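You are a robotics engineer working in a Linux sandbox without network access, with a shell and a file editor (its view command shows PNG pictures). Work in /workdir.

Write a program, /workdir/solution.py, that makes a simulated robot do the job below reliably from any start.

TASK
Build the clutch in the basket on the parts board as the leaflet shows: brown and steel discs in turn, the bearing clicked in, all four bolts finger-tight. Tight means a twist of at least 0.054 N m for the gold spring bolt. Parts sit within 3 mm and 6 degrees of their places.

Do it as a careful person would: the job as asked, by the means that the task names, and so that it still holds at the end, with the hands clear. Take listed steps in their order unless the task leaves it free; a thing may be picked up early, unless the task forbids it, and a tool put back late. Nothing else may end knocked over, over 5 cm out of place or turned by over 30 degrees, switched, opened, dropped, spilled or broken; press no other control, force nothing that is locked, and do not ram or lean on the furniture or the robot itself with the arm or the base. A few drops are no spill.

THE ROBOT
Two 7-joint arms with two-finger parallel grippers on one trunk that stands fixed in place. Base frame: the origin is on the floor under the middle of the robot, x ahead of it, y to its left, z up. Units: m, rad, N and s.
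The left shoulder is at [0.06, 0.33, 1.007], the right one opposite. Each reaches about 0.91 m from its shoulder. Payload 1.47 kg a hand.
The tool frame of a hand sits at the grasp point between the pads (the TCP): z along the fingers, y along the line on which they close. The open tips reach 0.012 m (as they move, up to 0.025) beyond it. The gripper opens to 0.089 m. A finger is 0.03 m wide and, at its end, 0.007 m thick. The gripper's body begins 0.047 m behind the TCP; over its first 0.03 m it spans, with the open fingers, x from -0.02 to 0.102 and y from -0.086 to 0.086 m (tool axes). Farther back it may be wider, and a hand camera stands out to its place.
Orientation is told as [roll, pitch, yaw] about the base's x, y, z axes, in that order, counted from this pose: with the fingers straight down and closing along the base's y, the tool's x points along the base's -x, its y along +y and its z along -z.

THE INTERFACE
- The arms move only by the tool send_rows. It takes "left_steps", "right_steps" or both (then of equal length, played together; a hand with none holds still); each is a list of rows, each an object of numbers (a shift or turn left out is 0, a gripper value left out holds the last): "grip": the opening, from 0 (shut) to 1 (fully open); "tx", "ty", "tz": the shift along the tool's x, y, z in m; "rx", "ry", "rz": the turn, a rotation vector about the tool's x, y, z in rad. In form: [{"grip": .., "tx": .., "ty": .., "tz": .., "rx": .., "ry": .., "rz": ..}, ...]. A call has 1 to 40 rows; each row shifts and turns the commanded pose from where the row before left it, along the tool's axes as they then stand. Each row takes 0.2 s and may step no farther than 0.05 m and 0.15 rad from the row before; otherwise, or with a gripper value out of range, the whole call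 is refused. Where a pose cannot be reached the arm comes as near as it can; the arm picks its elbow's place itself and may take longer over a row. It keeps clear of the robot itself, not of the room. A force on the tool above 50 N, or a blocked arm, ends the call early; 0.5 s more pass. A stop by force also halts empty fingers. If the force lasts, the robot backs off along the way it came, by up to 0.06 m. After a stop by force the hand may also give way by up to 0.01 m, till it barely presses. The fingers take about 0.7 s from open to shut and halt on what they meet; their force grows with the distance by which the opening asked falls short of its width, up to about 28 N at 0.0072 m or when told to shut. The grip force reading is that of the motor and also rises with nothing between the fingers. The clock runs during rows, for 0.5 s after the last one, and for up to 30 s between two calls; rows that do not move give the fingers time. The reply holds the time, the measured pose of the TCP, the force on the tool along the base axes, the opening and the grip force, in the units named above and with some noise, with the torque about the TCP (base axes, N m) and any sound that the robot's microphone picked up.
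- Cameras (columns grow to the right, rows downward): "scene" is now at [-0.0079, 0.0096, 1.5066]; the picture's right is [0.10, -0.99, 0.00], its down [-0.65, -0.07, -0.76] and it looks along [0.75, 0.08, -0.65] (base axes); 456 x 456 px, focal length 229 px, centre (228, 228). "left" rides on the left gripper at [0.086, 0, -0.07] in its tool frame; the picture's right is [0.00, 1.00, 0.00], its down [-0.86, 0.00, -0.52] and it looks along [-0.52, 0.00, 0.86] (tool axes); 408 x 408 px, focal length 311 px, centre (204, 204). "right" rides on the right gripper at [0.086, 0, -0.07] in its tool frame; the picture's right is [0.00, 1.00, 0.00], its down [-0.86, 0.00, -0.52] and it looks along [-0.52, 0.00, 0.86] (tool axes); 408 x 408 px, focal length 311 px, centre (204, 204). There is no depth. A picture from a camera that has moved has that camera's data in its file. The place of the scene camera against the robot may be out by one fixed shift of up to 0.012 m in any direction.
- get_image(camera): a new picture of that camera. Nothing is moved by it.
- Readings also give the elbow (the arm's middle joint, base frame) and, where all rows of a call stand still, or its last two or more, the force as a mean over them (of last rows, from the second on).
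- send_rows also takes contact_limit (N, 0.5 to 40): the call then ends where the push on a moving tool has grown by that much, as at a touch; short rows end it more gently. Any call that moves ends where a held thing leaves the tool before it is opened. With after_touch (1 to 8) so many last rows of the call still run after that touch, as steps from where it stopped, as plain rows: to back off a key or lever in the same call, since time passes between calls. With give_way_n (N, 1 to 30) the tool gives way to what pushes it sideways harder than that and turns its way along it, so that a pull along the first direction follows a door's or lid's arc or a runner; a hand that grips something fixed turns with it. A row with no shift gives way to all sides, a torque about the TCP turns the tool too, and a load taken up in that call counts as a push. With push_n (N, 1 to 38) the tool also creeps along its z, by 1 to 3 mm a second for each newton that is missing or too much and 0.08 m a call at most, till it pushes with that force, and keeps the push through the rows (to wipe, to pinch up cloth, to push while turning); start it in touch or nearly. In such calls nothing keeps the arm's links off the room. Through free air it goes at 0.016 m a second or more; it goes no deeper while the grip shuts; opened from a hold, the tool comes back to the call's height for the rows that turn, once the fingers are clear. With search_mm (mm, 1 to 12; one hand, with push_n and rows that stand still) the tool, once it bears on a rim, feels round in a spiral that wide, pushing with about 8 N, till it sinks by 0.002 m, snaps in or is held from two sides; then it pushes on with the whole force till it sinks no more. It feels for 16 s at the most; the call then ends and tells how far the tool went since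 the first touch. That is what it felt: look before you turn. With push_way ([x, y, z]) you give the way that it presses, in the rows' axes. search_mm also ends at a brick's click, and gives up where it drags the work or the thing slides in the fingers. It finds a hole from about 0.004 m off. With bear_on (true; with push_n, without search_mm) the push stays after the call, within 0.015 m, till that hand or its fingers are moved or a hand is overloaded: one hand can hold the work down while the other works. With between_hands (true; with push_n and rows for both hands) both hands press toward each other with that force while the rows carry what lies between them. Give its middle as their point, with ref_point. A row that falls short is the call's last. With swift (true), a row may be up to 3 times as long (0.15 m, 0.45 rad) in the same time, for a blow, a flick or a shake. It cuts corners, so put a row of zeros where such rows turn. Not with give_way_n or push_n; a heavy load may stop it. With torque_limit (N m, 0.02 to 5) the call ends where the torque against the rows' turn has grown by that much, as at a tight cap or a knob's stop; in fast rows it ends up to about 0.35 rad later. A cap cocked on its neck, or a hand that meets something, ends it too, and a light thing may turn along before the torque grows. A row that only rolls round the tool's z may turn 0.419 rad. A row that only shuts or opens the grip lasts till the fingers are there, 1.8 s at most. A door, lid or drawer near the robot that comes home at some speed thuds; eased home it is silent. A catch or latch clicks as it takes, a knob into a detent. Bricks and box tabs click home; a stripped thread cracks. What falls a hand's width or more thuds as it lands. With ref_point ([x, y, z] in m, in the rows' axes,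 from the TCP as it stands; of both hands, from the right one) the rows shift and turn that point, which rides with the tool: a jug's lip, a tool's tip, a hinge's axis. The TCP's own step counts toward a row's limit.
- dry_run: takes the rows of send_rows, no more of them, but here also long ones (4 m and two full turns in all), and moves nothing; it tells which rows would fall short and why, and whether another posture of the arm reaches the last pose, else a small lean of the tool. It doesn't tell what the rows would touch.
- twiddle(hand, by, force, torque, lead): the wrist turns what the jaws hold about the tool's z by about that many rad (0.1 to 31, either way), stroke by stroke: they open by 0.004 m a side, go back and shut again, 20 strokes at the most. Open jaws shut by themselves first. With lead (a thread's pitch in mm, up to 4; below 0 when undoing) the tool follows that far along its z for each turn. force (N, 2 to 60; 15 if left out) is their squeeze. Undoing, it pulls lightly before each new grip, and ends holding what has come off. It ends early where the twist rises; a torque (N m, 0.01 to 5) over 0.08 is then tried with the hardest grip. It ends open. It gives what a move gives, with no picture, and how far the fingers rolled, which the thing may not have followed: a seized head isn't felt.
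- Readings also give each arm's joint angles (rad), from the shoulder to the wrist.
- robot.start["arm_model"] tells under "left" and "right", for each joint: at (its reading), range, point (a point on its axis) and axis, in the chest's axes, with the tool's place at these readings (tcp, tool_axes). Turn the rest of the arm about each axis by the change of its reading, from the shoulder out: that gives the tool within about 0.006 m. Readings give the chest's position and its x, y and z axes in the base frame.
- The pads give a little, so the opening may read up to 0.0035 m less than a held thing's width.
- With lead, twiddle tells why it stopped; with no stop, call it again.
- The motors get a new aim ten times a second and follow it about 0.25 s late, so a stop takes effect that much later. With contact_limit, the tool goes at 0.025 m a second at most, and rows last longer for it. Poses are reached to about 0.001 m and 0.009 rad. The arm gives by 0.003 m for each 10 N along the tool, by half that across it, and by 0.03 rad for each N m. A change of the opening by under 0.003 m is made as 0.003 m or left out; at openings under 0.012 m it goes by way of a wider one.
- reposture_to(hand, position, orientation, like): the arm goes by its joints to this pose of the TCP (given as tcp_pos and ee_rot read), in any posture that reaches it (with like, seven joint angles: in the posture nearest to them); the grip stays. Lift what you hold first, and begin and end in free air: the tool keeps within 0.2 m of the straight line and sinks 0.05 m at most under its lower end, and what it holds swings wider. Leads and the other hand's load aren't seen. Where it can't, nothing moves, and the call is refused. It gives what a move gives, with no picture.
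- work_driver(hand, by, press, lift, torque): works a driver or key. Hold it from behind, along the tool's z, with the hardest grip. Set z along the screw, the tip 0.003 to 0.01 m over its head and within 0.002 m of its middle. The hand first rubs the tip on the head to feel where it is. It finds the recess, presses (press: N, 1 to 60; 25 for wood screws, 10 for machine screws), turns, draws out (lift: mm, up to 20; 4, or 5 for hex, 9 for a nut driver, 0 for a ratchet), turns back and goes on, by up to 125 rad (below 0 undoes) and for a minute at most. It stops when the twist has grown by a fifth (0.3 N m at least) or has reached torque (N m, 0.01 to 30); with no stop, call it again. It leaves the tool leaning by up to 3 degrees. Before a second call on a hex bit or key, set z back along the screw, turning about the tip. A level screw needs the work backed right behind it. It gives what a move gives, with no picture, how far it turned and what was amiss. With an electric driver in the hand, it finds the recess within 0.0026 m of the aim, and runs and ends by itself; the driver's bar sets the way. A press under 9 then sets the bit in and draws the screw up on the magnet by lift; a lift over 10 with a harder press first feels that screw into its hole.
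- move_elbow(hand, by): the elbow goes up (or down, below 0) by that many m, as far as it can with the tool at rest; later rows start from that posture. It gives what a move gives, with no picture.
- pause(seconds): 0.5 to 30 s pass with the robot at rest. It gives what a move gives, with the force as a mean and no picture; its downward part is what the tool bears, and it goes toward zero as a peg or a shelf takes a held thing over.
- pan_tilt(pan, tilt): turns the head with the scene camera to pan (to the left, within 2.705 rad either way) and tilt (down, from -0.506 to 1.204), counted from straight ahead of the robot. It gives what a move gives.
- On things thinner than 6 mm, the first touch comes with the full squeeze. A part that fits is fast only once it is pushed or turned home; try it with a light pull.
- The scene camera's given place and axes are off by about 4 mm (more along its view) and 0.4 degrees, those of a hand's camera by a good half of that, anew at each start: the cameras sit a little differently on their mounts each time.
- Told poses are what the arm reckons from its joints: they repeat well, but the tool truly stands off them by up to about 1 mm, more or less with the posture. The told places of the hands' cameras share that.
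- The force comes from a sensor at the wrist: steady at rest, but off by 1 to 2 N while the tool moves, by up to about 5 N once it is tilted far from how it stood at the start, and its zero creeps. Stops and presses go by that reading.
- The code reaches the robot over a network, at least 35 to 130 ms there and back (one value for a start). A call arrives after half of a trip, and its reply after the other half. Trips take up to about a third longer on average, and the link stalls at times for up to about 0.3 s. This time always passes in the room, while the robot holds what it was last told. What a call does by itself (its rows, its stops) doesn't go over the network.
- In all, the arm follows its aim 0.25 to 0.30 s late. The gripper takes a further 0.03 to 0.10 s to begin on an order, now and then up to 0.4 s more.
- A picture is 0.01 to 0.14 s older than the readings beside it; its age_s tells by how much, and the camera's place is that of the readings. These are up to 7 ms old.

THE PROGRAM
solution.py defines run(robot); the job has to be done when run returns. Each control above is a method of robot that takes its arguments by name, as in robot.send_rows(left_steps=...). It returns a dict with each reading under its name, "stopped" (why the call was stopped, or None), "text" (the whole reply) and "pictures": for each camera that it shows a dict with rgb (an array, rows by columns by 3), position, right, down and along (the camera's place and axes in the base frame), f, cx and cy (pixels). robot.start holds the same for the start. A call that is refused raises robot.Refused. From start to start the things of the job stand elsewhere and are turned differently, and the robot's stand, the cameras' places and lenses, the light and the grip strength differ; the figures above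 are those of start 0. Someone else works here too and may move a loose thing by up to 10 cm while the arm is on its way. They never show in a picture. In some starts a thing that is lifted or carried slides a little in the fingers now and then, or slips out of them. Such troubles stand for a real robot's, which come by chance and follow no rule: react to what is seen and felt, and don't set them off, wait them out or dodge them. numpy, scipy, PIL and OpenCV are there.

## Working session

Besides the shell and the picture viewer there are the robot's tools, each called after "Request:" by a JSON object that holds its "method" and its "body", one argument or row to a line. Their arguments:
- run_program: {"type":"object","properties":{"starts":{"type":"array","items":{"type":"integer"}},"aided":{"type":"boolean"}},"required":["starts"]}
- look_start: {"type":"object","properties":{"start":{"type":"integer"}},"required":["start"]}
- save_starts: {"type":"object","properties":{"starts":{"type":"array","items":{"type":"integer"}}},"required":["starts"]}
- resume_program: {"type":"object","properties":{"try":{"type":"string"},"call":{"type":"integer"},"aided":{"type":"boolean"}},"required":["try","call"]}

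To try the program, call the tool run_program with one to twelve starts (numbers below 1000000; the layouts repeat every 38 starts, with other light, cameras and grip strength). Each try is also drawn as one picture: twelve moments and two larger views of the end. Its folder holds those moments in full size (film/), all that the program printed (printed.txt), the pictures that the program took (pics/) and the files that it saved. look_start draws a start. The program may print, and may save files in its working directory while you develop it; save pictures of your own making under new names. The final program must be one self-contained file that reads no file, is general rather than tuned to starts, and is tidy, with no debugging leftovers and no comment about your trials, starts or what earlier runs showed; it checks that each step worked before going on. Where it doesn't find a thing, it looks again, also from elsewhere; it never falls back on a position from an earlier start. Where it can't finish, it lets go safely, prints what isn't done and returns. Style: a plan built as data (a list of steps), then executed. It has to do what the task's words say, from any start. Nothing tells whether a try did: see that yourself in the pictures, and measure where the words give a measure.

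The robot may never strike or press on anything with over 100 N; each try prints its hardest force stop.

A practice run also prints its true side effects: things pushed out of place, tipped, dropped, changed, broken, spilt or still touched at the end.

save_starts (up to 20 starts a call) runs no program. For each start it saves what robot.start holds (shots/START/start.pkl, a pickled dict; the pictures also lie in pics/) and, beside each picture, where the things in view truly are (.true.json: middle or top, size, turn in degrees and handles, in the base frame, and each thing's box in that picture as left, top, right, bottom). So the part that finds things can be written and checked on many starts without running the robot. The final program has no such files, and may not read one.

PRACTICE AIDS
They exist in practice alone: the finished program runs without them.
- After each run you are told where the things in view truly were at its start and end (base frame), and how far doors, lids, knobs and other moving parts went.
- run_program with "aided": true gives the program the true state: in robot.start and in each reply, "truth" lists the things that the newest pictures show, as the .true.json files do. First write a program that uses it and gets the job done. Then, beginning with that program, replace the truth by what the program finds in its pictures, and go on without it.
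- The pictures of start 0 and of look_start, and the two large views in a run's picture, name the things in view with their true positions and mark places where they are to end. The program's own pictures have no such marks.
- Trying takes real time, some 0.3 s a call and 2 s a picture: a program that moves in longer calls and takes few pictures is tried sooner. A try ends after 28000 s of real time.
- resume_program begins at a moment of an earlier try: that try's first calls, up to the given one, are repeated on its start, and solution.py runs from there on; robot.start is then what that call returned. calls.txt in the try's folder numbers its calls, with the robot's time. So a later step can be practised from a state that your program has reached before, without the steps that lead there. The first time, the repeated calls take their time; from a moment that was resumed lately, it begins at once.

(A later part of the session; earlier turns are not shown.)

```bash
cd /workdir; python3 -c "
import json,pickle
for s in range(20):
    d=pickle.load(open(f'shots/{s}/start.pkl','rb'))
    print('---',s,d['left_tcp_pos'],d['left_ee_rot'],d['right_tcp_pos'],d['right_ee_rot'],d['head pan, tilt'],d['chest position'], [d['pictures'][c]['f'] for c in d['pictures']])
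    T=json.load(open(f'shots/{s}/pics/000_scene.true.json'))['things']
    g={}
    for t in T: g.setdefault(t['name'],[]).append(t)
    for n,ts in g.items():
        print('  ',n[:14],' | '.join('%.3f %.3f %.3f y%d t%d'%(*t['centre'],t['yaw'],t['tilt']) for t in ts))
"
```

```text
--- 0 [0.3858, 0.2556, 1.0842] [0.0, -0.002, 0.002] [0.447, -0.1197, 1.038] [0.0, 0.0, 0.002] [0.101, 0.71] [0.0001, -0.0001, 1.0072] [228.7, 311.3, 311.3]
   brown friction 0.557 0.348 0.810 y-90 t90 | 0.593 0.348 0.810 y-90 t90 | 0.629 0.348 0.810 y-90 t90 | 0.665 0.348 0.810 y-90 t90
   steel clutch d 0.701 0.348 0.805 y-90 t90 | 0.737 0.348 0.805 y-90 t90 | 0.773 0.348 0.805 y-90 t90
   four-cup press 0.750 0.005 0.765 y-3 t0
   red clutch spr 0.527 0.176 0.766 y-165 t0 | 0.833 -0.010 0.754 y52 t0 | 0.725 -0.091 0.766 y130 t0 | 0.608 -0.200 0.766 y-4 t0
   black lifter p 0.767 -0.194 0.761 y154 t0
   gold spring bo 0.790 -0.124 0.763 y39 t0 | 0.573 0.088 0.763 y52 t0 | 0.608 0.018 0.763 y-23 t0
--- 1 [0.4718, 0.345, 1.0244] [0.002, 0.0, 0.002] [0.3742, -0.1146, 1.1074] [0.0, 0.0, 0.002] [0.302, 0.967] [-0.0002, 0.0, 1.0071] [233.2, 311.3, 311.3]
   brown friction 0.507 0.398 0.810 y-90 t90 | 0.543 0.398 0.810 y-90 t90 | 0.579 0.398 0.810 y-90 t90 | 0.615 0.398 0.810 y-90 t90
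   steel clutch d 0.651 0.398 0.805 y-90 t90 | 0.687 0.398 0.805 y-90 t90 | 0.723 0.398 0.805 y-90 t90
   four-cup press 0.705 0.009 0.765 y-111 t0
   red clutch spr 0.551 -0.047 0.766 y-162 t0 | 0.503 -0.058 0.766 y-127 t0 | 0.454 0.251 0.749 y94 t90 | 0.510 -0.171 0.754 y-32 t0
   black lifter p 0.694 -0.182 0.750 y-60 t0
   gold spring bo 0.492 0.215 0.763 y65 t0 | 0.506 0.132 0.763 y120 t0 | 0.464 0.027 0.751 y-125 t0
--- 2 [0.4285, 0.1747, 1.0262] [0.0, 0.0, 0.0] [0.3441, -0.1878, 1.1076] [0.0, 0.002, 0.0] [0.051, 0.794] [0.0001, 0.0001, 1.007] [225.7, 311.3, 311.3]
   brown friction 0.407 0.248 0.810 y-90 t90 | 0.443 0.248 0.810 y-90 t90 | 0.479 0.248 0.810 y-90 t90 | 0.515 0.248 0.810 y-90 t90
   steel clutch d 0.551 0.248 0.805 y-90 t90 | 0.587 0.248 0.805 y-90 t90 | 0.623 0.248 0.805 y-90 t90
   four-cup press 0.585 -0.140 0.765 y-90 t0
   red clutch spr 0.385 -0.159 0.766 y-63 t0 | 0.670 -0.098 0.754 y-12 t0 | 0.464 -0.182 0.766 y-179 t0 | 0.564 -0.330 0.754 y23 t0
   black lifter p 0.481 -0.309 0.761 y10 t0
   gold spring bo 0.395 0.034 0.763 y127 t0 | 0.720 -0.240 0.751 y67 t0 | 0.517 -0.061 0.763 y-166 t0
--- 3 [0.449, 0.113, 1.0277] [-0.002, -0.002, 0.0] [0.4616, -0.2661, 1.0003] [0.002, 0.0, 0.005] [-0.037, 0.897] [0.0, -0.0001, 1.0073] [176.0, 311.3, 311.3]
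   brown friction 0.457 0.198 0.810 y-90 t90 | 0.493 0.198 0.810 y-90 t90 | 0.529 0.198 0.810 y-90 t90 | 0.565 0.198 0.810 y-90 t90
   steel clutch d 0.601 0.198 0.805 y-90 t90 | 0.637 0.198 0.805 y-90 t90 | 0.673 0.198 0.805 y-90 t90
   four-cup press 0.676 -0.181 0.765 y-80 t0
   red clutch spr 0.471 -0.062 0.766 y154 t0 | 0.476 -0.111 0.766 y130 t0 | 0.699 -0.069 0.766 y-150 t0 | 0.676 -0.310 0.766 y-85 t0
   black lifter p 0.582 -0.319 0.761 y-180 t0
   gold spring bo 0.409 -0.121 0.751 y103 t0 | 0.432 -0.278 0.763 y-177 t0 | 0.444 -0.008 0.763 y-9 t0
--- 4 [0.3355, 0.6211, 1.0838] [0.002, 0.0, 0.002] [0.3683, -0.1345, 1.1058] [-0.002, 0.0, 0.0] [0.162, 0.96] [-0.0, 0.0001, 1.007] [203.1, 311.3, 311.3]
   brown friction 0.457 0.298 0.810 y-90 t90 | 0.493 0.298 0.810 y-90 t90 | 0.529 0.298 0.810 y-90 t90 | 0.565 0.298 0.810 y-90 t90
   steel clutch d 0.601 0.298 0.805 y-90 t90 | 0.637 0.298 0.805 y-90 t90 | 0.673 0.298 0.805 y-90 t90
   four-cup press 0.667 -0.065 0.765 y-167 t0
   red clutch spr 0.398 0.009 0.754 y-145 t0 | 0.430 0.069 0.766 y104 t0 | 0.553 -0.173 0.766 y-55 t0 | 0.569 -0.225 0.766 y-36 t0
   black lifter p 0.585 -0.258 0.761 y19 t0
   gold spring bo 0.682 -0.163 0.763 y0 t0 | 0.467 0.114 0.763 y8 t0 | 0.434 -0.075 0.763 y-117 t0
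--- 5 [0.4802, 0.6292, 0.9986] [0.002, 0.0, 0.0] [0.4193, -0.1955, 1.0488] [0.0, -0.002, 0.0] [0.063, 0.819] [-0.0, -0.0001, 1.007] [197.7, 311.3, 311.3]
   brown friction 0.507 0.198 0.810 y-90 t90 | 0.543 0.198 0.810 y-90 t90 | 0.579 0.198 0.810 y-90 t90 | 0.615 0.198 0.810 y-90 t90
   steel clutch d 0.651 0.198 0.805 y-90 t90 | 0.687 0.198 0.805 y-90 t90 | 0.723 0.198 0.805 y-90 t90
   four-cup press 0.671 -0.178 0.765 y89 t0
   red clutch spr 0.500 -0.119 0.766 y-177 t0 | 0.783 -0.079 0.749 y92 t90 | 0.512 -0.025 0.766 y-165 t0 | 0.712 -0.383 0.754 y58 t0
   black lifter p 0.522 -0.354 0.761 y88 t0
   gold spring bo 0.574 -0.256 0.763 y-96 t0 | 0.770 -0.260 0.751 y36 t0 | 0.470 -0.220 0.751 y51 t0
--- 6 [0.3017, 0.6493, 1.077] [0.0, -0.002, 0.0] [0.504, -0.0792, 1.0505] [0.0, -0.002, 0.004] [0.201, 0.73] [0.0, -0.0001, 1.0071] [204.8, 311.3, 311.3]
   brown friction 0.557 0.348 0.810 y-90 t90 | 0.593 0.348 0.810 y-90 t90 | 0.629 0.348 0.810 y-90 t90 | 0.665 0.348 0.810 y-90 t90
   steel clutch d 0.701 0.348 0.805 y-90 t90 | 0.737 0.348 0.805 y-90 t90 | 0.773 0.348 0.805 y-90 t90
   four-cup press 0.769 -0.023 0.765 y167 t0
   red clutch spr 0.529 -0.130 0.766 y-146 t0 | 0.808 -0.226 0.754 y86 t0
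   black lifter p 0.666 -0.167 0.761 y25 t0
   gold spring bo 0.761 -0.127 0.763 y-73 t0 | 0.502 0.134 0.751 y-88 t0 | 0.612 0.039 0.763 y-47 t0 | 0.538 -0.229 0.751 y129 t0
   blue release b 0.820 -0.145 0.744 y28 t0
--- 7 [0.3472, 0.6096, 1.101] [0.002, 0.0, 0.002] [0.4337, -0.162, 1.0476] [0.0, -0.002, 0.0] [0.176, 0.632] [-0.0001, -0.0, 1.007] [223.3, 311.3, 311.3]
   brown friction 0.607 0.298 0.810 y-90 t90 | 0.643 0.298 0.810 y-90 t90 | 0.679 0.298 0.810 y-90 t90 | 0.715 0.298 0.810 y-90 t90
   steel clutch d 0.751 0.298 0.805 y-90 t90 | 0.787 0.298 0.805 y-90 t90 | 0.823 0.298 0.805 y-90 t90
   four-cup press 0.785 -0.090 0.765 y-90 t0
   red clutch spr 0.604 -0.082 0.766 y-169 t0 | 0.576 -0.042 0.766 y-98 t0 | 0.598 0.066 0.766 y-34 t0 | 0.878 -0.216 0.754 y-43 t0
   black lifter p 0.655 -0.241 0.761 y-143 t0
   gold spring bo 0.663 -0.016 0.763 y77 t0 | 0.730 -0.178 0.763 y-138 t0 | 0.611 -0.016 0.763 y78 t0
--- 8 [0.4307, 0.1673, 1.0179] [0.0, 0.001, -0.002] [0.4224, -0.1883, 1.0252] [-0.003, 0.0, 0.004] [0.136, 0.915] [0.0001, -0.0001, 1.007] [171.0, 311.3, 311.3]
   brown friction 0.457 0.298 0.810 y-90 t90 | 0.493 0.298 0.810 y-90 t90 | 0.529 0.298 0.810 y-90 t90 | 0.565 0.298 0.810 y-90 t90
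   steel clutch d 0.601 0.298 0.805 y-90 t90 | 0.637 0.298 0.805 y-90 t90 | 0.673 0.298 0.805 y-90 t90
   four-cup press 0.548 -0.106 0.765 y173 t0
   red clutch spr 0.400 -0.079 0.754 y-16 t0 | 0.427 0.133 0.766 y-149 t0 | 0.445 -0.172 0.766 y-40 t0 | 0.692 -0.221 0.766 y-127 t0
   black lifter p 0.405 -0.263 0.750 y-136 t0
   gold spring bo 0.731 -0.164 0.751 y-113 t0 | 0.432 0.007 0.763 y-6 t0 | 0.697 -0.004 0.763 y106 t0
--- 9 [0.4294, 0.1733, 1.0721] [0.0, 0.0, 0.002] [0.3754, -0.1122, 1.0792] [0.004, -0.002, 0.003] [0.035, 0.904] [0.0, -0.0, 1.0071] [229.7, 311.3, 311.3]
   brown friction 0.457 0.248 0.810 y-90 t90 | 0.493 0.248 0.810 y-90 t90 | 0.529 0.248 0.810 y-90 t90 | 0.565 0.248 0.810 y-90 t90
   steel clutch d 0.601 0.248 0.805 y-90 t90 | 0.637 0.248 0.805 y-90 t90 | 0.673 0.248 0.805 y-90 t90
   four-cup press 0.635 -0.140 0.765 y-90 t0
   red clutch spr 0.678 0.098 0.766 y-169 t0 | 0.599 -0.055 0.766 y133 t0 | 0.672 0.047 0.766 y-155 t0 | 0.693 -0.296 0.766 y32 t0
   black lifter p 0.647 -0.296 0.761 y10 t0
   gold spring bo 0.699 -0.020 0.763 y-126 t0 | 0.396 0.043 0.751 y-63 t0 | 0.441 0.064 0.763 y-123 t0
--- 10 [0.4078, 0.4219, 1.0563] [0.002, 0.0, -0.003] [0.3899, 0.0339, 1.1071] [0.0, 0.0, 0.0] [0.648, 0.84] [0.0, 0.0001, 1.0069] [219.5, 311.3, 311.3]
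   brown friction 0.254 0.534 0.810 y-45 t90 | 0.279 0.559 0.810 y-45 t90 | 0.305 0.585 0.810 y-45 t90 | 0.330 0.610 0.810 y-45 t90
   steel clutch d 0.356 0.636 0.805 y-45 t90 | 0.381 0.661 0.805 y-45 t90 | 0.407 0.687 0.805 y-45 t90
   four-cup press 0.654 0.385 0.765 y-45 t0
   red clutch spr 0.560 0.607 0.749 y-41 t90 | 0.701 0.311 0.766 y9 t0 | 0.408 0.306 0.754 y86 t0 | 0.712 0.227 0.766 y45 t0
   black lifter p 0.804 0.320 0.761 y72 t0
   gold spring bo 0.681 0.473 0.751 y-163 t0 | 0.631 0.244 0.763 y140 t0 | 0.465 0.253 0.751 y162 t0
--- 11 [0.3735, 0.2732, 1.0752] [0.0, 0.0, 0.0] [0.4465, -0.1221, 1.0344] [0.0, 0.0, -0.002] [0.101, 0.929] [-0.0001, 0.0, 1.0069] [192.7, 311.3, 311.3]
   brown friction 0.557 0.348 0.810 y-90 t90 | 0.593 0.348 0.810 y-90 t90 | 0.629 0.348 0.810 y-90 t90 | 0.665 0.348 0.810 y-90 t90
   steel clutch d 0.701 0.348 0.805 y-90 t90 | 0.737 0.348 0.805 y-90 t90 | 0.773 0.348 0.805 y-90 t90
   four-cup press 0.712 -0.007 0.765 y179 t0
   red clutch spr 0.570 0.141 0.766 y-109 t0 | 0.499 0.014 0.754 y44 t0 | 0.545 0.204 0.766 y149 t0 | 0.740 -0.200 0.766 y33 t0
   black lifter p 0.796 -0.228 0.750 y-19 t0
   gold spring bo 0.502 0.090 0.751 y40 t0 | 0.498 -0.059 0.751 y-62 t0 | 0.639 -0.144 0.763 y131 t0
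--- 12 [0.4305, 0.1703, 1.012] [0.0, 0.0, 0.002] [0.365, -0.1415, 1.1056] [-0.002, 0.0, 0.002] [0.033, 0.948] [-0.0001, -0.0, 1.0069] [208.1, 311.3, 311.3]
   brown friction 0.407 0.248 0.810 y-90 t90 | 0.443 0.248 0.810 y-90 t90 | 0.479 0.248 0.810 y-90 t90 | 0.515 0.248 0.810 y-90 t90
   steel clutch d 0.551 0.248 0.805 y-90 t90 | 0.587 0.248 0.805 y-90 t90 | 0.623 0.248 0.805 y-90 t90
   four-cup press 0.551 -0.130 0.765 y175 t0
   red clutch spr 0.682 0.121 0.749 y90 t90 | 0.346 -0.092 0.754 y4 t0 | 0.352 0.033 0.754 y179 t0 | 0.402 -0.319 0.754 y32 t0
   black lifter p 0.575 -0.295 0.761 y-124 t0
   gold spring bo 0.431 -0.012 0.763 y-49 t0 | 0.680 -0.195 0.751 y-26 t0 | 0.335 -0.029 0.751 y-123 t180
--- 13 [0.4062, 0.2211, 1.0777] [0.0, 0.0, 0.0] [0.3632, -0.1463, 1.0976] [0.0, 0.0, 0.0] [0.094, 0.866] [-0.0, -0.0001, 1.0069] [188.1, 311.3, 311.3]
   brown friction 0.457 0.348 0.810 y-90 t90 | 0.493 0.348 0.810 y-90 t90 | 0.529 0.348 0.810 y-90 t90 | 0.565 0.348 0.810 y-90 t90
   steel clutch d 0.601 0.348 0.805 y-90 t90 | 0.637 0.348 0.805 y-90 t90 | 0.673 0.348 0.805 y-90 t90
   four-cup press 0.653 -0.022 0.765 y73 t0
   red clutch spr 0.587 -0.133 0.766 y-151 t0 | 0.396 0.065 0.754 y90 t0 | 0.463 0.091 0.766 y49 t0 | 0.723 -0.187 0.754 y54 t0
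   black lifter p 0.499 -0.234 0.750 y-171 t0
   gold spring bo 0.409 0.140 0.751 y-35 t0 | 0.719 -0.122 0.751 y133 t0 | 0.483 0.038 0.762 y157 t122
--- 14 [0.4322, 0.1646, 1.0565] [0.0, 0.0, 0.002] [0.5657, -0.2679, 0.9987] [0.0, -0.002, 0.0] [0.002, 0.937] [0.0002, -0.0, 1.0071] [172.2, 311.3, 311.3]
   brown friction 0.507 0.198 0.810 y-90 t90 | 0.543 0.198 0.810 y-90 t90 | 0.579 0.198 0.810 y-90 t90 | 0.615 0.198 0.810 y-90 t90
   steel clutch d 0.651 0.198 0.805 y-90 t90 | 0.687 0.198 0.805 y-90 t90 | 0.723 0.198 0.805 y-90 t90
   four-cup press 0.685 -0.190 0.765 y-90 t0
   red clutch spr 0.777 -0.008 0.754 y-40 t0 | 0.771 -0.158 0.754 y-7 t0 | 0.496 -0.261 0.766 y-28 t0 | 0.771 -0.367 0.749 y57 t90
   black lifter p 0.528 -0.368 0.750 y129 t0
   gold spring bo 0.482 -0.131 0.763 y-13 t0 | 0.586 -0.164 0.763 y-17 t0 | 0.738 -0.108 0.763 y-103 t0
--- 15 [0.426, 0.1813, 1.0588] [0.0, 0.0, 0.002] [0.3966, -0.2395, 1.0778] [0.002, 0.0, -0.002] [-0.054, 0.92] [0.0001, -0.0, 1.0071] [207.3, 311.3, 311.3]
   brown friction 0.457 0.198 0.810 y-90 t90 | 0.493 0.198 0.810 y-90 t90 | 0.529 0.198 0.810 y-90 t90 | 0.565 0.198 0.810 y-90 t90
   steel clutch d 0.601 0.198 0.805 y-90 t90 | 0.637 0.198 0.805 y-90 t90 | 0.673 0.198 0.805 y-90 t90
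   four-cup press 0.657 -0.200 0.765 y-95 t0
   red clutch spr 0.479 -0.005 0.766 y-56 t0 | 0.397 -0.031 0.749 y90 t90 | 0.514 -0.293 0.766 y-32 t0 | 0.730 -0.312 0.749 y-87 t90
   black lifter p 0.557 -0.319 0.761 y162 t0
   gold spring bo 0.435 0.036 0.763 y-63 t0 | 0.671 0.010 0.763 y-145 t0 | 0.439 -0.180 0.763 y-4 t0
--- 16 [0.4229, 0.1879, 1.0263] [0.0, 0.0, 0.002] [0.4645, -0.2806, 1.0246] [0.0, 0.0, 0.002] [-0.044, 0.942] [-0.0001, -0.0001, 1.0069] [231.8, 311.3, 311.3]
   brown friction 0.457 0.248 0.810 y-90 t90 | 0.493 0.248 0.810 y-90 t90 | 0.529 0.248 0.810 y-90 t90 | 0.565 0.248 0.810 y-90 t90
   steel clutch d 0.601 0.248 0.805 y-90 t90 | 0.637 0.248 0.805 y-90 t90 | 0.673 0.248 0.805 y-90 t90
   four-cup press 0.635 -0.140 0.765 y-90 t0
   red clutch spr 0.745 -0.233 0.754 y-104 t0 | 0.442 -0.136 0.766 y25 t0 | 0.501 -0.072 0.766 y43 t0 | 0.402 -0.317 0.754 y146 t0
   black lifter p 0.578 -0.348 0.749 y24 t180
   gold spring bo 0.700 0.112 0.763 y163 t0 | 0.430 -0.199 0.763 y-109 t0 | 0.588 -0.233 0.763 y-71 t0
--- 17 [0.4831, 0.2809, 1.009] [0.0, 0.0, 0.002] [0.4509, -0.1049, 1.0227] [0.0, 0.0, 0.002] [0.246, 0.958] [0.0, 0.0001, 1.007] [170.0, 311.3, 311.3]
   brown friction 0.407 0.348 0.810 y-90 t90 | 0.443 0.348 0.810 y-90 t90 | 0.479 0.348 0.810 y-90 t90 | 0.515 0.348 0.810 y-90 t90
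   steel clutch d 0.551 0.348 0.805 y-90 t90 | 0.587 0.348 0.805 y-90 t90 | 0.623 0.348 0.805 y-90 t90
   four-cup press 0.585 -0.040 0.765 y-90 t0
   red clutch spr 0.678 0.189 0.754 y55 t0 | 0.668 0.025 0.754 y67 t0 | 0.380 0.115 0.766 y-66 t0 | 0.357 -0.170 0.749 y-92 t90
   black lifter p 0.556 -0.240 0.747 y-178 t90
   gold spring bo 0.432 0.105 0.763 y-105 t0 | 0.357 -0.101 0.751 y13 t0 | 0.452 0.061 0.763 y105 t133
--- 18 [0.3185, 0.6357, 1.1025] [-0.002, 0.0, 0.0] [0.441, -0.1423, 1.013] [-0.002, 0.0, -0.002] [0.204, 0.902] [0.0001, 0.0002, 1.007] [234.3, 311.3, 311.3]
   brown friction 0.507 0.348 0.810 y-90 t90 | 0.543 0.348 0.810 y-90 t90 | 0.579 0.348 0.810 y-90 t90 | 0.615 0.348 0.810 y-90 t90
   steel clutch d 0.651 0.348 0.805 y-90 t90 | 0.687 0.348 0.805 y-90 t90 | 0.723 0.348 0.805 y-90 t90
   four-cup press 0.685 -0.040 0.765 y-90 t0
   red clutch spr 0.727 0.045 0.766 y10 t0 | 0.483 0.041 0.766 y176 t0 | 0.455 -0.078 0.749 y-87 t90 | 0.689 -0.166 0.766 y-23 t0
   black lifter p 0.706 -0.220 0.750 y163 t0
   gold spring bo 0.624 0.039 0.763 y99 t0 | 0.770 -0.108 0.751 y180 t0 | 0.629 -0.256 0.750 y111 t122
--- 19 [0.3293, 0.6265, 1.0482] [0.0, 0.0, 0.0] [0.4358, -0.1563, 1.059] [0.0, -0.002, -0.002] [0.157, 0.843] [-0.0, 0.0, 1.007] [224.1, 311.3, 311.3]
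   brown friction 0.507 0.298 0.810 y-90 t90 | 0.543 0.298 0.810 y-90 t90 | 0.579 0.298 0.810 y-90 t90 | 0.615 0.298 0.810 y-90 t90
   steel clutch d 0.651 0.298 0.805 y-90 t90 | 0.687 0.298 0.805 y-90 t90 | 0.723 0.298 0.805 y-90 t90
   four-cup press 0.704 -0.088 0.765 y-176 t0
   red clutch spr 0.488 -0.084 0.766 y145 t0 | 0.623 -0.280 0.754 y141 t0
   black lifter p 0.694 -0.273 0.747 y0 t90
   gold spring bo 0.735 0.004 0.763 y-165 t0 | 0.449 0.080 0.751 y19 t0 | 0.562 -0.202 0.763 y-94 t0
   blue release b 0.779 -0.272 0.744 y-98 t0
   clutch basket  0.625 0.090 0.782 y-90 t0
```

```bash
cd /workdir; python3 -c "
import json,pickle
for s in list(range(20,38)):
    d=pickle.load(open(f'shots/{s}/start.pkl','rb'))
    print('---',s,d['left_tcp_pos'],d['right_tcp_pos'],d['head pan, tilt'])
    T=[]
    for c in ['scene','left','right']:
      for t in json.load(open(f'shots/{s}/pics/000_{c}.true.json'))['things']:
        if not any(u['centre']==t['centre'] for u in T): T.append(t)
    g={}
    for t in T: g.setdefault(t['name'],[]).append(t)
    for n,ts in g.items():
        if 'steel' in n: continue
        if 'brown' in n: ts=ts[:1]
        print('  ',n[:14],' | '.join('%.3f %.3f %.3f y%d t%d'%(*t['centre'],t['yaw'],t['tilt']) for t in ts))
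seen={}
for s in range(38):
  for t in json.load(open(f'shots/{s}/pics/000_scene.true.json'))['things']:
    seen.setdefault((t['name'],tuple(t['size']),t['tilt']),t)
for k,t in seen.items(): print(t)
"
```

```text
--- 20 [0.3177, 0.6368, 1.0399] [0.4433, -0.1318, 1.0373] [0.19, 0.93]
   brown friction 0.507 0.298 0.810 y-90 t90
   four-cup press 0.693 -0.096 0.765 y16 t0
   red clutch spr 0.482 0.041 0.766 y8 t0 | 0.518 0.036 0.766 y1 t0 | 0.517 -0.276 0.754 y72 t0
   black lifter p 0.627 -0.220 0.761 y-57 t0
   gold spring bo 0.449 -0.043 0.751 y-2 t0 | 0.761 0.049 0.751 y79 t0 | 0.532 0.127 0.763 y-46 t0 | 0.752 -0.198 0.763 y64 t0
--- 21 [0.3326, 0.6234, 1.0968] [0.4245, -0.1855, 1.0464] [0.185, 0.897]
   brown friction 0.457 0.298 0.810 y-90 t90
   four-cup press 0.635 -0.090 0.765 y-90 t0
   red clutch spr 0.699 -0.010 0.766 y125 t0 | 0.745 -0.185 0.754 y43 t0 | 0.437 -0.012 0.766 y-15 t0 | 0.618 -0.249 0.766 y-8 t0
   black lifter p 0.725 -0.194 0.747 y86 t90
   gold spring bo 0.529 -0.193 0.763 y2 t0 | 0.402 -0.133 0.751 y-59 t0 | 0.442 -0.239 0.763 y-122 t0
--- 22 [0.3766, 0.1074, 1.0956] [0.4082, -0.219, 1.0415] [0.045, 0.838]
   brown friction 0.457 0.248 0.810 y-90 t90
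   four-cup press 0.583 -0.200 0.765 y171 t0
   red clutch spr 0.438 -0.190 0.766 y-15 t0 | 0.483 0.089 0.766 y-18 t0 | 0.453 0.005 0.766 y28 t0 | 0.400 -0.267 0.749 y-92 t90
   black lifter p 0.556 -0.333 0.750 y-3 t0
   gold spring bo 0.436 0.091 0.763 y160 t0 | 0.448 -0.150 0.763 y-55 t0 | 0.539 -0.057 0.763 y54 t0
--- 23 [0.4586, 0.2266, 1.0585] [0.3489, -0.1771, 1.1078] [0.152, 0.899]
   brown friction 0.457 0.298 0.810 y-90 t90
   four-cup press 0.635 -0.090 0.765 y-90 t0
   red clutch spr 0.719 -0.149 0.754 y91 t0 | 0.513 -0.066 0.766 y-169 t0 | 0.405 -0.176 0.754 y-138 t0 | 0.728 -0.210 0.749 y90 t90
   black lifter p 0.425 -0.271 0.750 y-134 t0
   gold spring bo 0.398 0.056 0.751 y14 t0 | 0.433 -0.130 0.763 y45 t0 | 0.721 -0.035 0.751 y17 t0
--- 24 [0.2885, 0.659, 1.0235] [0.4606, -0.0461, 1.0227] [0.264, 0.819]
   brown friction 0.507 0.398 0.810 y-90 t90
   four-cup press 0.672 -0.008 0.765 y87 t0
   red clutch spr 0.560 0.076 0.766 y-172 t0 | 0.452 -0.059 0.749 y89 t90 | 0.590 -0.052 0.766 y-90 t0 | 0.653 -0.177 0.754 y48 t0
   black lifter p 0.797 -0.137 0.749 y170 t180
   gold spring bo 0.453 0.144 0.751 y-93 t0 | 0.516 0.097 0.763 y-33 t0 | 0.500 -0.157 0.763 y38 t0
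--- 25 [0.4002, 0.2328, 1.0861] [0.3724, -0.1209, 1.0808] [0.115, 0.929]
   brown friction 0.457 0.348 0.810 y-90 t90
   four-cup press 0.681 -0.058 0.765 y13 t0
   red clutch spr 0.415 0.003 0.754 y97 t0 | 0.396 -0.057 0.749 y-89 t90 | 0.512 0.030 0.766 y137 t0 | 0.644 -0.177 0.766 y-161 t0
   black lifter p 0.409 -0.179 0.747 y-90 t90
   gold spring bo 0.590 0.048 0.763 y-63 t0 | 0.403 0.132 0.751 y138 t0 | 0.398 0.043 0.751 y-88 t0
--- 26 [0.4227, 0.1887, 1.0227] [0.4607, -0.2187, 1.0076] [0.103, 0.733]
   brown friction 0.457 0.248 0.810 y-90 t90
   four-cup press 0.635 -0.140 0.765 y-90 t0
   red clutch spr 0.435 -0.112 0.766 y32 t0 | 0.459 -0.032 0.766 y136 t0 | 0.587 -0.052 0.766 y-137 t0 | 0.620 -0.323 0.754 y-176 t0
   black lifter p 0.667 -0.331 0.750 y-150 t0
   gold spring bo 0.667 -0.001 0.763 y94 t0 | 0.483 0.109 0.763 y-170 t0 | 0.457 0.013 0.763 y-44 t0
--- 27 [0.3455, 0.6107, 1.0539] [0.4296, -0.171, 1.0372] [0.14, 0.934]
   brown friction 0.557 0.298 0.810 y-90 t90
   four-cup press 0.749 -0.105 0.765 y-134 t0
   red clutch spr 0.604 -0.119 0.766 y114 t0 | 0.569 0.021 0.766 y-142 t0 | 0.529 -0.135 0.766 y-119 t0 | 0.568 -0.283 0.749 y0 t90
   black lifter p 0.539 -0.218 0.761 y-95 t0
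   gold spring bo 0.627 -0.054 0.763 y-5 t0 | 0.496 -0.177 0.751 y-180 t0 | 0.502 0.011 0.751 y5 t0
--- 28 [0.3968, 0.2382, 1.1048] [0.4247, -0.1843, 1.044] [0.126, 0.862]
   brown friction 0.507 0.298 0.810 y-90 t90
   four-cup press 0.687 -0.122 0.765 y-143 t0
   red clutch spr 0.532 0.060 0.766 y-115 t0 | 0.449 0.077 0.754 y-39 t0 | 0.454 -0.021 0.754 y-21 t0 | 0.727 -0.271 0.754 y-61 t0
   black lifter p 0.554 -0.237 0.761 y-110 t0
   gold spring bo 0.573 -0.183 0.763 y43 t180 | 0.527 0.019 0.763 y-11 t0 | 0.736 -0.002 0.763 y-165 t0
--- 29 [0.3918, 0.2945, 1.0811] [0.3843, -0.0767, 1.079] [0.239, 0.864]
   brown friction 0.457 0.398 0.810 y-90 t90
   four-cup press 0.635 0.010 0.765 y-90 t0
   red clutch spr 0.481 0.194 0.766 y-37 t0 | 0.681 0.110 0.766 y-117 t0 | 0.415 0.019 0.754 y-114 t0 | 0.590 -0.181 0.754 y2 t0
   black lifter p 0.508 -0.110 0.761 y159 t0
   gold spring bo 0.537 -0.027 0.763 y-176 t0 | 0.443 0.212 0.763 y26 t0 | 0.674 0.214 0.763 y4 t0
--- 30 [0.4175, 0.1998, 1.0722] [0.3657, -0.1403, 1.1043] [0.126, 0.897]
   brown friction 0.457 0.298 0.810 y-90 t90
   four-cup press 0.649 -0.120 0.765 y-33 t0
   red clutch spr 0.513 -0.117 0.766 y-180 t0 | 0.677 0.158 0.766 y13 t0 | 0.406 -0.122 0.749 y91 t90 | 0.711 -0.275 0.754 y170 t0
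   black lifter p 0.436 -0.235 0.761 y-35 t0
   gold spring bo 0.407 0.127 0.751 y-55 t0 | 0.458 0.064 0.763 y91 t0 | 0.443 0.000 0.763 y10 t0
--- 31 [0.4416, 0.1387, 1.0096] [0.4665, -0.21, 1.0015] [0.024, 0.897]
   brown friction 0.457 0.248 0.810 y-90 t90
   four-cup press 0.626 -0.098 0.765 y84 t0
   red clutch spr 0.716 -0.221 0.754 y79 t0 | 0.444 -0.166 0.766 y-92 t0 | 0.530 -0.073 0.766 y79 t0 | 0.536 -0.270 0.766 y85 t0
   black lifter p 0.534 -0.302 0.761 y69 t0
   gold spring bo 0.719 0.063 0.751 y137 t0 | 0.409 0.018 0.751 y97 t0 | 0.463 0.034 0.763 y25 t0
--- 32 [0.4159, 0.2028, 1.0366] [0.4099, -0.2157, 1.0993] [0.044, 0.857]
   brown friction 0.507 0.248 0.810 y-90 t90
   four-cup press 0.635 -0.104 0.765 y3 t0
   red clutch spr 0.457 0.026 0.754 y137 t0 | 0.810 -0.230 0.754 y-99 t0 | 0.783 0.062 0.749 y-91 t90 | 0.460 -0.293 0.754 y146 t0
   black lifter p 0.755 -0.338 0.747 y1 t90
   gold spring bo 0.479 -0.026 0.763 y158 t0 | 0.630 -0.220 0.763 y-173 t0 | 0.438 -0.123 0.751 y-160 t180
--- 33 [0.3126, 0.6403, 1.0199] [0.4786, -0.1131, 1.0312] [0.253, 0.78]
   brown friction 0.507 0.348 0.810 y-90 t90
   four-cup press 0.658 -0.072 0.765 y109 t0
   red clutch spr 0.460 -0.002 0.754 y167 t0 | 0.524 0.079 0.766 y45 t0 | 0.779 -0.127 0.749 y90 t90 | 0.671 -0.229 0.749 y177 t90
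   black lifter p 0.465 -0.206 0.750 y87 t0
   gold spring bo 0.750 0.057 0.763 y-62 t0 | 0.466 -0.060 0.751 y-166 t0 | 0.672 -0.171 0.763 y86 t0
--- 34 [0.35, 0.606, 1.0144] [0.4139, -0.2064, 1.0575] [0.103, 0.752]
   brown friction 0.457 0.248 0.810 y-90 t90
   four-cup press 0.643 -0.118 0.765 y-139 t0
   red clutch spr 0.484 0.050 0.766 y-108 t0 | 0.430 -0.177 0.766 y-24 t0 | 0.622 -0.289 0.766 y-1 t0
   black lifter p 0.570 -0.348 0.747 y117 t90
   gold spring bo 0.504 -0.130 0.763 y-118 t0 | 0.434 0.018 0.763 y-150 t0 | 0.667 -0.226 0.763 y-112 t0 | 0.544 -0.246 0.763 y-33 t12
--- 35 [0.4215, 0.1912, 1.0762] [0.3607, -0.1526, 1.1042] [0.021, 0.853]
   brown friction 0.457 0.248 0.810 y-90 t90
   four-cup press 0.635 -0.140 0.765 y-90 t0
   red clutch spr 0.416 0.124 0.754 y-123 t0 | 0.452 0.093 0.766 y105 t0 | 0.396 -0.042 0.754 y124 t0 | 0.496 -0.328 0.754 y121 t0
   black lifter p 0.549 -0.290 0.761 y-43 t0
   gold spring bo 0.693 -0.041 0.763 y-148 t0 | 0.721 -0.130 0.751 y106 t0 | 0.544 -0.056 0.763 y83 t0
--- 36 [0.3652, 0.2856, 1.1013] [0.4498, -0.1097, 1.024] [0.12, 0.871]
   brown friction 0.557 0.398 0.810 y-90 t90
   four-cup press 0.718 -0.039 0.765 y-87 t0
   red clutch spr 0.567 0.243 0.766 y23 t0 | 0.502 -0.016 0.749 y-90 t90 | 0.832 0.139 0.754 y-136 t0 | 0.532 -0.180 0.754 y119 t0
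   black lifter p 0.715 -0.146 0.761 y82 t0
   gold spring bo 0.811 0.239 0.751 y-81 t0 | 0.533 0.190 0.763 y-171 t0 | 0.496 0.212 0.751 y-76 t0
--- 37 [0.4113, 0.2121, 1.0442] [0.4365, -0.1536, 1.0377] [0.147, 0.949]
   brown friction 0.457 0.298 0.810 y-90 t90
   four-cup press 0.635 -0.090 0.765 y-90 t0
   red clutch spr 0.409 0.085 0.754 y-143 t0 | 0.732 0.146 0.749 y-87 t90 | 0.715 -0.100 0.754 y-162 t0 | 0.539 -0.223 0.766 y-52 t0
   black lifter p 0.683 -0.276 0.750 y-96 t0
   gold spring bo 0.496 -0.007 0.763 y171 t0 | 0.409 0.007 0.751 y-1 t0 | 0.525 -0.075 0.763 y23 t0
{'name': 'brown friction disc', 'centre': [0.557, 0.348, 0.81], 'size': [0.121, 0.121, 0.003], 'yaw': -90.0, 'tilt': 90, 'foot_top_z': [0.731, 0.889], 'box': [140, 251, 170, 268]}
{'name': 'steel clutch disc', 'centre': [0.701, 0.348, 0.805], 'size': [0.108, 0.108, 0.002], 'yaw': -90.0, 'tilt': 90, 'foot_top_z': [0.744, 0.867], 'box': [155, 228, 179, 243]}
{'name': 'four-cup pressure plate', 'centre': [0.75, 0.005, 0.765], 'size': [0.108, 0.108, 0.026], 'yaw': -3.0, 'tilt': 0, 'foot_top_z': [0.752, 0.778], 'box': [232, 234, 256, 251]}
{'name': 'red clutch spring', 'centre': [0.527, 0.176, 0.766], 'size': [0.018, 0.017, 0.028], 'yaw': -165.0, 'tilt': 0, 'foot_top_z': [0.752, 0.78], 'box': [195, 274, 200, 282]}
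{'name': 'black lifter pin', 'centre': [0.767, -0.194, 0.761], 'size': [0.014, 0.014, 0.019], 'yaw': 154.0, 'tilt': 0, 'foot_top_z': [0.752, 0.771]}
{'name': 'gold spring bolt', 'centre': [0.79, -0.124, 0.763], 'size': [0.02, 0.02, 0.022], 'yaw': 39.0, 'tilt': 0, 'foot_top_z': [0.752, 0.774]}
{'name': 'red clutch spring', 'centre': [0.454, 0.251, 0.749], 'size': [0.018, 0.017, 0.028], 'yaw': 94.0, 'tilt': 90, 'foot_top_z': [0.737, 0.76]}
{'name': 'blue release bearing', 'centre': [0.82, -0.145, 0.744], 'size': [0.026, 0.025, 0.008], 'yaw': 28.0, 'tilt': 0, 'foot_top_z': [0.74, 0.748]}
{'name': 'gold spring bolt', 'centre': [0.335, -0.029, 0.751], 'size': [0.02, 0.02, 0.022], 'yaw': -123.0, 'tilt': 180, 'foot_top_z': [0.74, 0.762]}
{'name': 'gold spring bolt', 'centre': [0.483, 0.038, 0.762], 'size': [0.02, 0.02, 0.022], 'yaw': 157.0, 'tilt': 122, 'foot_top_z': [0.745, 0.779]}
{'name': 'black lifter pin', 'centre': [0.578, -0.348, 0.749], 'size': [0.014, 0.014, 0.019], 'yaw': 24.0, 'tilt': 180, 'foot_top_z': [0.74, 0.759]}
{'name': 'black lifter pin', 'centre': [0.556, -0.24, 0.747], 'size': [0.014, 0.014, 0.019], 'yaw': -178.0, 'tilt': 90, 'foot_top_z': [0.737, 0.757]}
{'name': 'gold spring bolt', 'centre': [0.452, 0.061, 0.763], 'size': [0.02, 0.02, 0.022], 'yaw': 105.0, 'tilt': 133, 'foot_top_z': [0.746, 0.781]}
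{'name': 'clutch basket with hub', 'centre': [0.625, 0.09, 0.782], 'size': [0.133, 0.133, 0.055], 'yaw': -90.0, 'tilt': 0, 'foot_top_z': [0.754, 0.809], 'box': [219, 215, 250, 245]}
{'name': 'gold spring bolt', 'centre': [0.544, -0.246, 0.763], 'size': [0.02, 0.02, 0.022], 'yaw': -33.0, 'tilt': 12, 'foot_top_z': [0.75, 0.776]}
```

```bash
cd /workdir; mkdir -p dev; cat > dev/base.py <<'E'
import numpy as np, cv2, pickle, json, time
from scipy.spatial.transform import Rotation as Rot
np.set_printoptions(precision=4, suppress=True, linewidth=200)
R0 = np.diag([-1., 1., -1.])
CAM_P = np.array([0.086, 0, -0.07])
CAM_R = np.array([[0, 1, 0], [-0.8557, 0, -0.5175], [-0.5175, 0, 0.8557]]).T
def rz(a): return Rot.from_rotvec([0,0,a]).as_matrix()
def ry(a): return Rot.from_rotvec([0,a,0]).as_matrix()
def rx(a): return Rot.from_rotvec([a,0,0]).as_matrix()
def unit(v): v=np.array(v,float); return v/np.linalg.norm(v)
def ori(roll=0,pitch=0,yaw=0): return Rot.from_euler('xyz',[roll,pitch,yaw]).as_matrix()@R0
class Dev:
    def __init__(s, robot):
        s.r=robot; s.last=dict(robot.start); s.n=0; s.log=[]
    def up(s, rep):
        s.last.update(rep); return rep
    def pose(s,h):
        return np.array(s.last[h+'_tcp_pos']), ori(*s.last[h+'_ee_rot'])
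    def rows(s,p0,Ra,p1,Rb,step=0.04,turn=0.13,grip=None):
        rv=Rot.from_matrix(Ra.T@Rb).as_rotvec()
        n=int(max(1,np.ceil(np.linalg.norm(p1-p0)/step),np.ceil(np.linalg.norm(rv)/turn)))
        out=[];R=Ra
        for i in range(n):
            d=R.T@(p1-p0)/n
            row=dict(tx=d[0],ty=d[1],tz=d[2],rx=rv[0]/n,ry=rv[1]/n,rz=rv[2]/n)
            row={k:float(v) for k,v in row.items()}
            if grip is not None: row['grip']=float(grip)
            out.append(row); R=R@Rot.from_rotvec(rv/n).as_matrix()
        return out
    def send(s,h,rows,**kw):
        for i in range(0,len(rows),40):
            rep=s.up(s.r.send_rows(**{h+'_steps':rows[i:i+40]},**kw))
            if rep['stopped']: print('STOP',rep['stopped']); break
        return rep
    def go(s,h,p,R=None,step=0.04,turn=0.13,grip=None,quiet=False,**kw):
        p0,Ra=s.pose(h); p=np.array(p,float)
        if R is None: R=Ra
        rep=s.send(h,s.rows(p0,Ra,p,R,step,turn,grip),**kw)
        p1,R1=s.pose(h)
        if not quiet: print('go',h,p,'err mm',(p1-p)*1e3,'deg',np.degrees(Rot.from_matrix(R1@R.T).as_rotvec()),'F',rep[h+'_wrist_force'],'w',rep[h+'_width'],'t',rep['clock'])
        return rep
    def grip(s,h,w):
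        rep=s.send(h,[{'grip':float(np.clip(w/0.089,0,1))}])
        print('grip',w,'->',rep[h+'_width'],rep[h+'_grasp_force'],rep[h+'_wrist_force'])
        return rep
    def pic(s,cam,name=None):
        rep=s.up(s.r.get_image(camera=cam)); p=dict(rep['pictures'][cam])
        p['rep']={k:v for k,v in rep.items() if k!='pictures'}
        s.n+=1
        pickle.dump(p,open(f'p{s.n:03d}_{name or cam}.pkl','wb'))
        return p
    def cam_pose(s,target,dist,az,el):
        "camera looks at target from dist, heading az, looking down by el"
        along=np.array([np.cos(az)*np.cos(el),np.sin(az)*np.cos(el),-np.sin(el)])
        right=np.array([-np.sin(az),np.cos(az),0]); down=np.cross(along,right)
        Rc=np.array([right,down,along]).T
        R=Rc@CAM_R.T; R=Rot.from_matrix(R).as_matrix()
        return np.array(target)-dist*along-R@CAM_P,R
    def view(s,h,target,dist,az,el,name=None):
        p,R=s.cam_pose(target,dist,np.radians(az),np.radians(el))
        s.go(h,p,R); return s.pic(h,name)
E
cat > dev/e1.py <<'E'
def run(robot):
    d=Dev(robot)
    B=np.array([0.675,0.14,0.79])
    rep=d.go('right',[0.42,-0.35,1.05]); print(rep['text']); print(rep.keys())
    d.go('left',[0.6,0.14,1.0])
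    d.view('left',[0.92,0.12,0.85],0.30,0,25,'leaf')
    for y in (0.21,0.12,0.03):
        for z in (0.89,0.82):
            d.view('left',[0.92,y,z],0.17,0,25,'leaf')
    d.view('left',B,0.25,0,60,'b')
    d.view('left',B,0.17,0,60,'b')
    d.view('left',B,0.17,0,90,'b')
    d.view('left',B,0.17,0,40,'b')
    d.view('left',B,0.2,0,25,'b')
    d.view('left',B,0.3,0,60,'b')
    d.view('left',[0.557,0.348,0.81],0.3,0,60,'r')
    d.view('left',[0.557,0.348,0.81],0.2,0,40,'r')
    d.view('left',[0.70,0.348,0.83],0.2,0,60,'r')
    print(d.last['text'])
E
cat > mk.sh <<'E'
#!/bin/bash
cat /workdir/dev/base.py "$@" > /workdir/solution.py
E
chmod +x mk.sh; ./mk.sh dev/e1.py
```

```text
(no output)
```

Request:
{"method": "run_program", "body": {
  "starts": [0],
  "aided": true
}}

```text
start 0: the program ran to its end; ended at 28 s after 34 calls; force stops 0; side effects: none; picture: runs/004_start0/film.png
truly, at the start (base frame, m): brown friction disc middle [0.557, 0.348, 0.81], turned -90.0 degrees; steel clutch disc middle [0.701, 0.348, 0.805], turned -90.0 degrees; brown friction disc middle [0.593, 0.348, 0.81], turned -90.0 degrees; steel clutch disc middle [0.737, 0.348, 0.805], turned -90.0 degrees; brown friction disc middle [0.629, 0.348, 0.81], turned -90.0 degrees; steel clutch disc middle [0.773, 0.348, 0.805], turned -90.0 degrees; brown friction disc middle [0.665, 0.348, 0.81], turned -90.0 degrees; four-cup pressure plate middle [0.75, 0.005, 0.765], turned -3.0 degrees; red clutch spring middle [0.527, 0.176, 0.766], turned -165.0 degrees; red clutch spring middle [0.833, -0.01, 0.754], turned 52.0 degrees; red clutch spring middle [0.725, -0.091, 0.766], turned 130.0 degrees; red clutch spring middle [0.608, -0.2, 0.766], turned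 -4.0 degrees; black lifter pin middle [0.767, -0.194, 0.761], turned 154.0 degrees; gold spring bolt middle [0.79, -0.124, 0.763], turned 39.0 degrees; gold spring bolt middle [0.573, 0.088, 0.763], turned 52.0 degrees; gold spring bolt middle [0.608, 0.018, 0.763], turned -23.0 degrees
truly, at the end (base frame, m): brown friction disc middle [0.557, 0.348, 0.81], turned -90.0 degrees; steel clutch disc middle [0.701, 0.348, 0.805], turned -90.0 degrees; brown friction disc middle [0.593, 0.348, 0.81], turned -90.0 degrees; steel clutch disc middle [0.737, 0.348, 0.805], turned -90.0 degrees; brown friction disc middle [0.629, 0.348, 0.81], turned -90.0 degrees; steel clutch disc middle [0.773, 0.348, 0.805], turned -90.0 degrees; brown friction disc middle [0.665, 0.348, 0.81], turned -90.0 degrees; four-cup pressure plate middle [0.75, 0.005, 0.765], turned -3.0 degrees; red clutch spring middle [0.608, -0.2, 0.766], turned -4.0 degrees; black lifter pin middle [0.767, -0.194, 0.761], turned 154.0 degrees; gold spring bolt middle [0.527, -0.157, 0.763], turned -134.0 degrees; blue release bearing middle [0.829, -0.176, 0.744], turned 136.0 degrees; clutch basket with hub middle [0.675, 0.14, 0.782], turned -90.0 degrees; clutch parts board middle [0.665, 0.11, 0.758], turned -90.0 degrees; clutch leaflet middle [1.005, 0.131, 0.873], turned -96.0 degrees
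orce', 'left_joint angles', 'left_elbow', 'right_tcp_pos', 'right_ee_rot', 'right_wrist_force', 'right_ft_torque', 'right_width', 'right_grasp_force', 'right_joint angles', 'right_elbow', "right joints allow a turn about the tool's z of", 'chest position', 'chest axes', 'head pan, tilt', 'truth', 'pictures'])
go left [0.6  0.14 1.  ] err mm [-0.6 -0.5  0. ] deg [0.1144 0.1148 0.0001] F [-0.1, 0.2, 0.2] w 0.0888 t 4.0
go left [0.7585 0.12   0.9665] err mm [-0.1195 -0.3     0.073 ] deg [-0.0476  0.0313 -0.0319] F [-0.1, -0.3, -0.1] w 0.0888 t 5.7
go left [0.8763 0.21   0.9516] err mm [0.0605 0.2    0.2134] deg [-0.0951 -0.0833 -0.0639] F [0.3, -0.3, -0.2] w 0.0888 t 8.0
go left [0.8763 0.21   0.8816] err mm [-0.2395 -0.2     0.1134] deg [-0.0951 -0.0833 -0.0639] F [-0.1, -0.7, 0.2] w 0.0888 t 9.0
go left [0.8763 0.12   0.9516] err mm [ -0.9395  33.7    -26.3866] deg [ 0.      0.0313 -0.1146] F [0.6, -0.4, 0.2] w 0.0888 t 10.6
go left [0.8763 0.12   0.8816] err mm [-1.9395 23.9    28.2134] deg [ 0.0945 -0.4272 -0.0504] F [0.1, -0.4, 0.2] w 0.0888 t 12.2
go left [0.8763 0.03   0.9516] err mm [ -2.9395 109.9    -39.9866] deg [ 0.0945 -0.4272 -0.0504] F [0.2, -0.2, -0.1] w 0.0888 t 13.1
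go left [0.8763 0.03   0.8816] err mm [ -4.1395 106.      28.4134] deg [ 0.0945 -0.4272 -0.0504] F [0.2, -0.2, 0.4] w 0.0888 t 14.1
go left [0.6346 0.14   0.9348] err mm [-0.36   -0.1    -0.4735] deg [-0.2874 -0.4761 -0.2246] F [0.1, 0.1, 0.3] w 0.0888 t 16.1
go left [0.6746 0.14   0.8655] err mm [ 0.04   -0.1     0.1086] deg [0.2288 0.3257 0.1093] F [0.0, -0.2, 0.5] w 0.0888 t 17.1
go left [0.7124 0.14   0.8556] err mm [-25.2647   1.2      5.8025] deg [ -0.041  -18.8459   0.4401] F [-0.1, 0.3, 0.5] w 0.0888 t 18.3
go left [0.6488 0.14   0.8608] err mm [ 0.1331 -0.3    -0.0883] deg [ 0.1626 -0.1291  0.0557] F [0.3, -0.1, -0.2] w 0.0888 t 20.0
go left [0.6042 0.14   0.8643] err mm [-0.6502  0.6    -0.4651] deg [-0.2378 -0.0833 -0.1597] F [-0.1, 0.2, 0.1] w 0.0888 t 21.1
go left [0.6096 0.14   0.9781] err mm [ 1.24   -0.4     0.2253] deg [ 0.      0.039  -0.1146] F [0.0, 0.2, 0.0] w 0.0888 t 22.7
go left [0.4916 0.348  0.9981] err mm [-0.66   -0.6     1.0253] deg [-0.0002 -0.0756 -0.2292] F [-0.6, -0.2, 0.0] w 0.0888 t 24.8
go left [0.5078 0.348  0.9001] err mm [-0.6856  0.7    -0.0719] deg [0.1604 0.5592 0.5704] F [-0.2, 0.1, 0.3] w 0.0888 t 26.0
go left [0.6846 0.348  0.9315] err mm [ 0.14   -0.8     0.7278] deg [-0.2294 -0.1898 -0.1676] F [-0.6, -0.1, 0.2] w 0.0888 t 27.6
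taken
```

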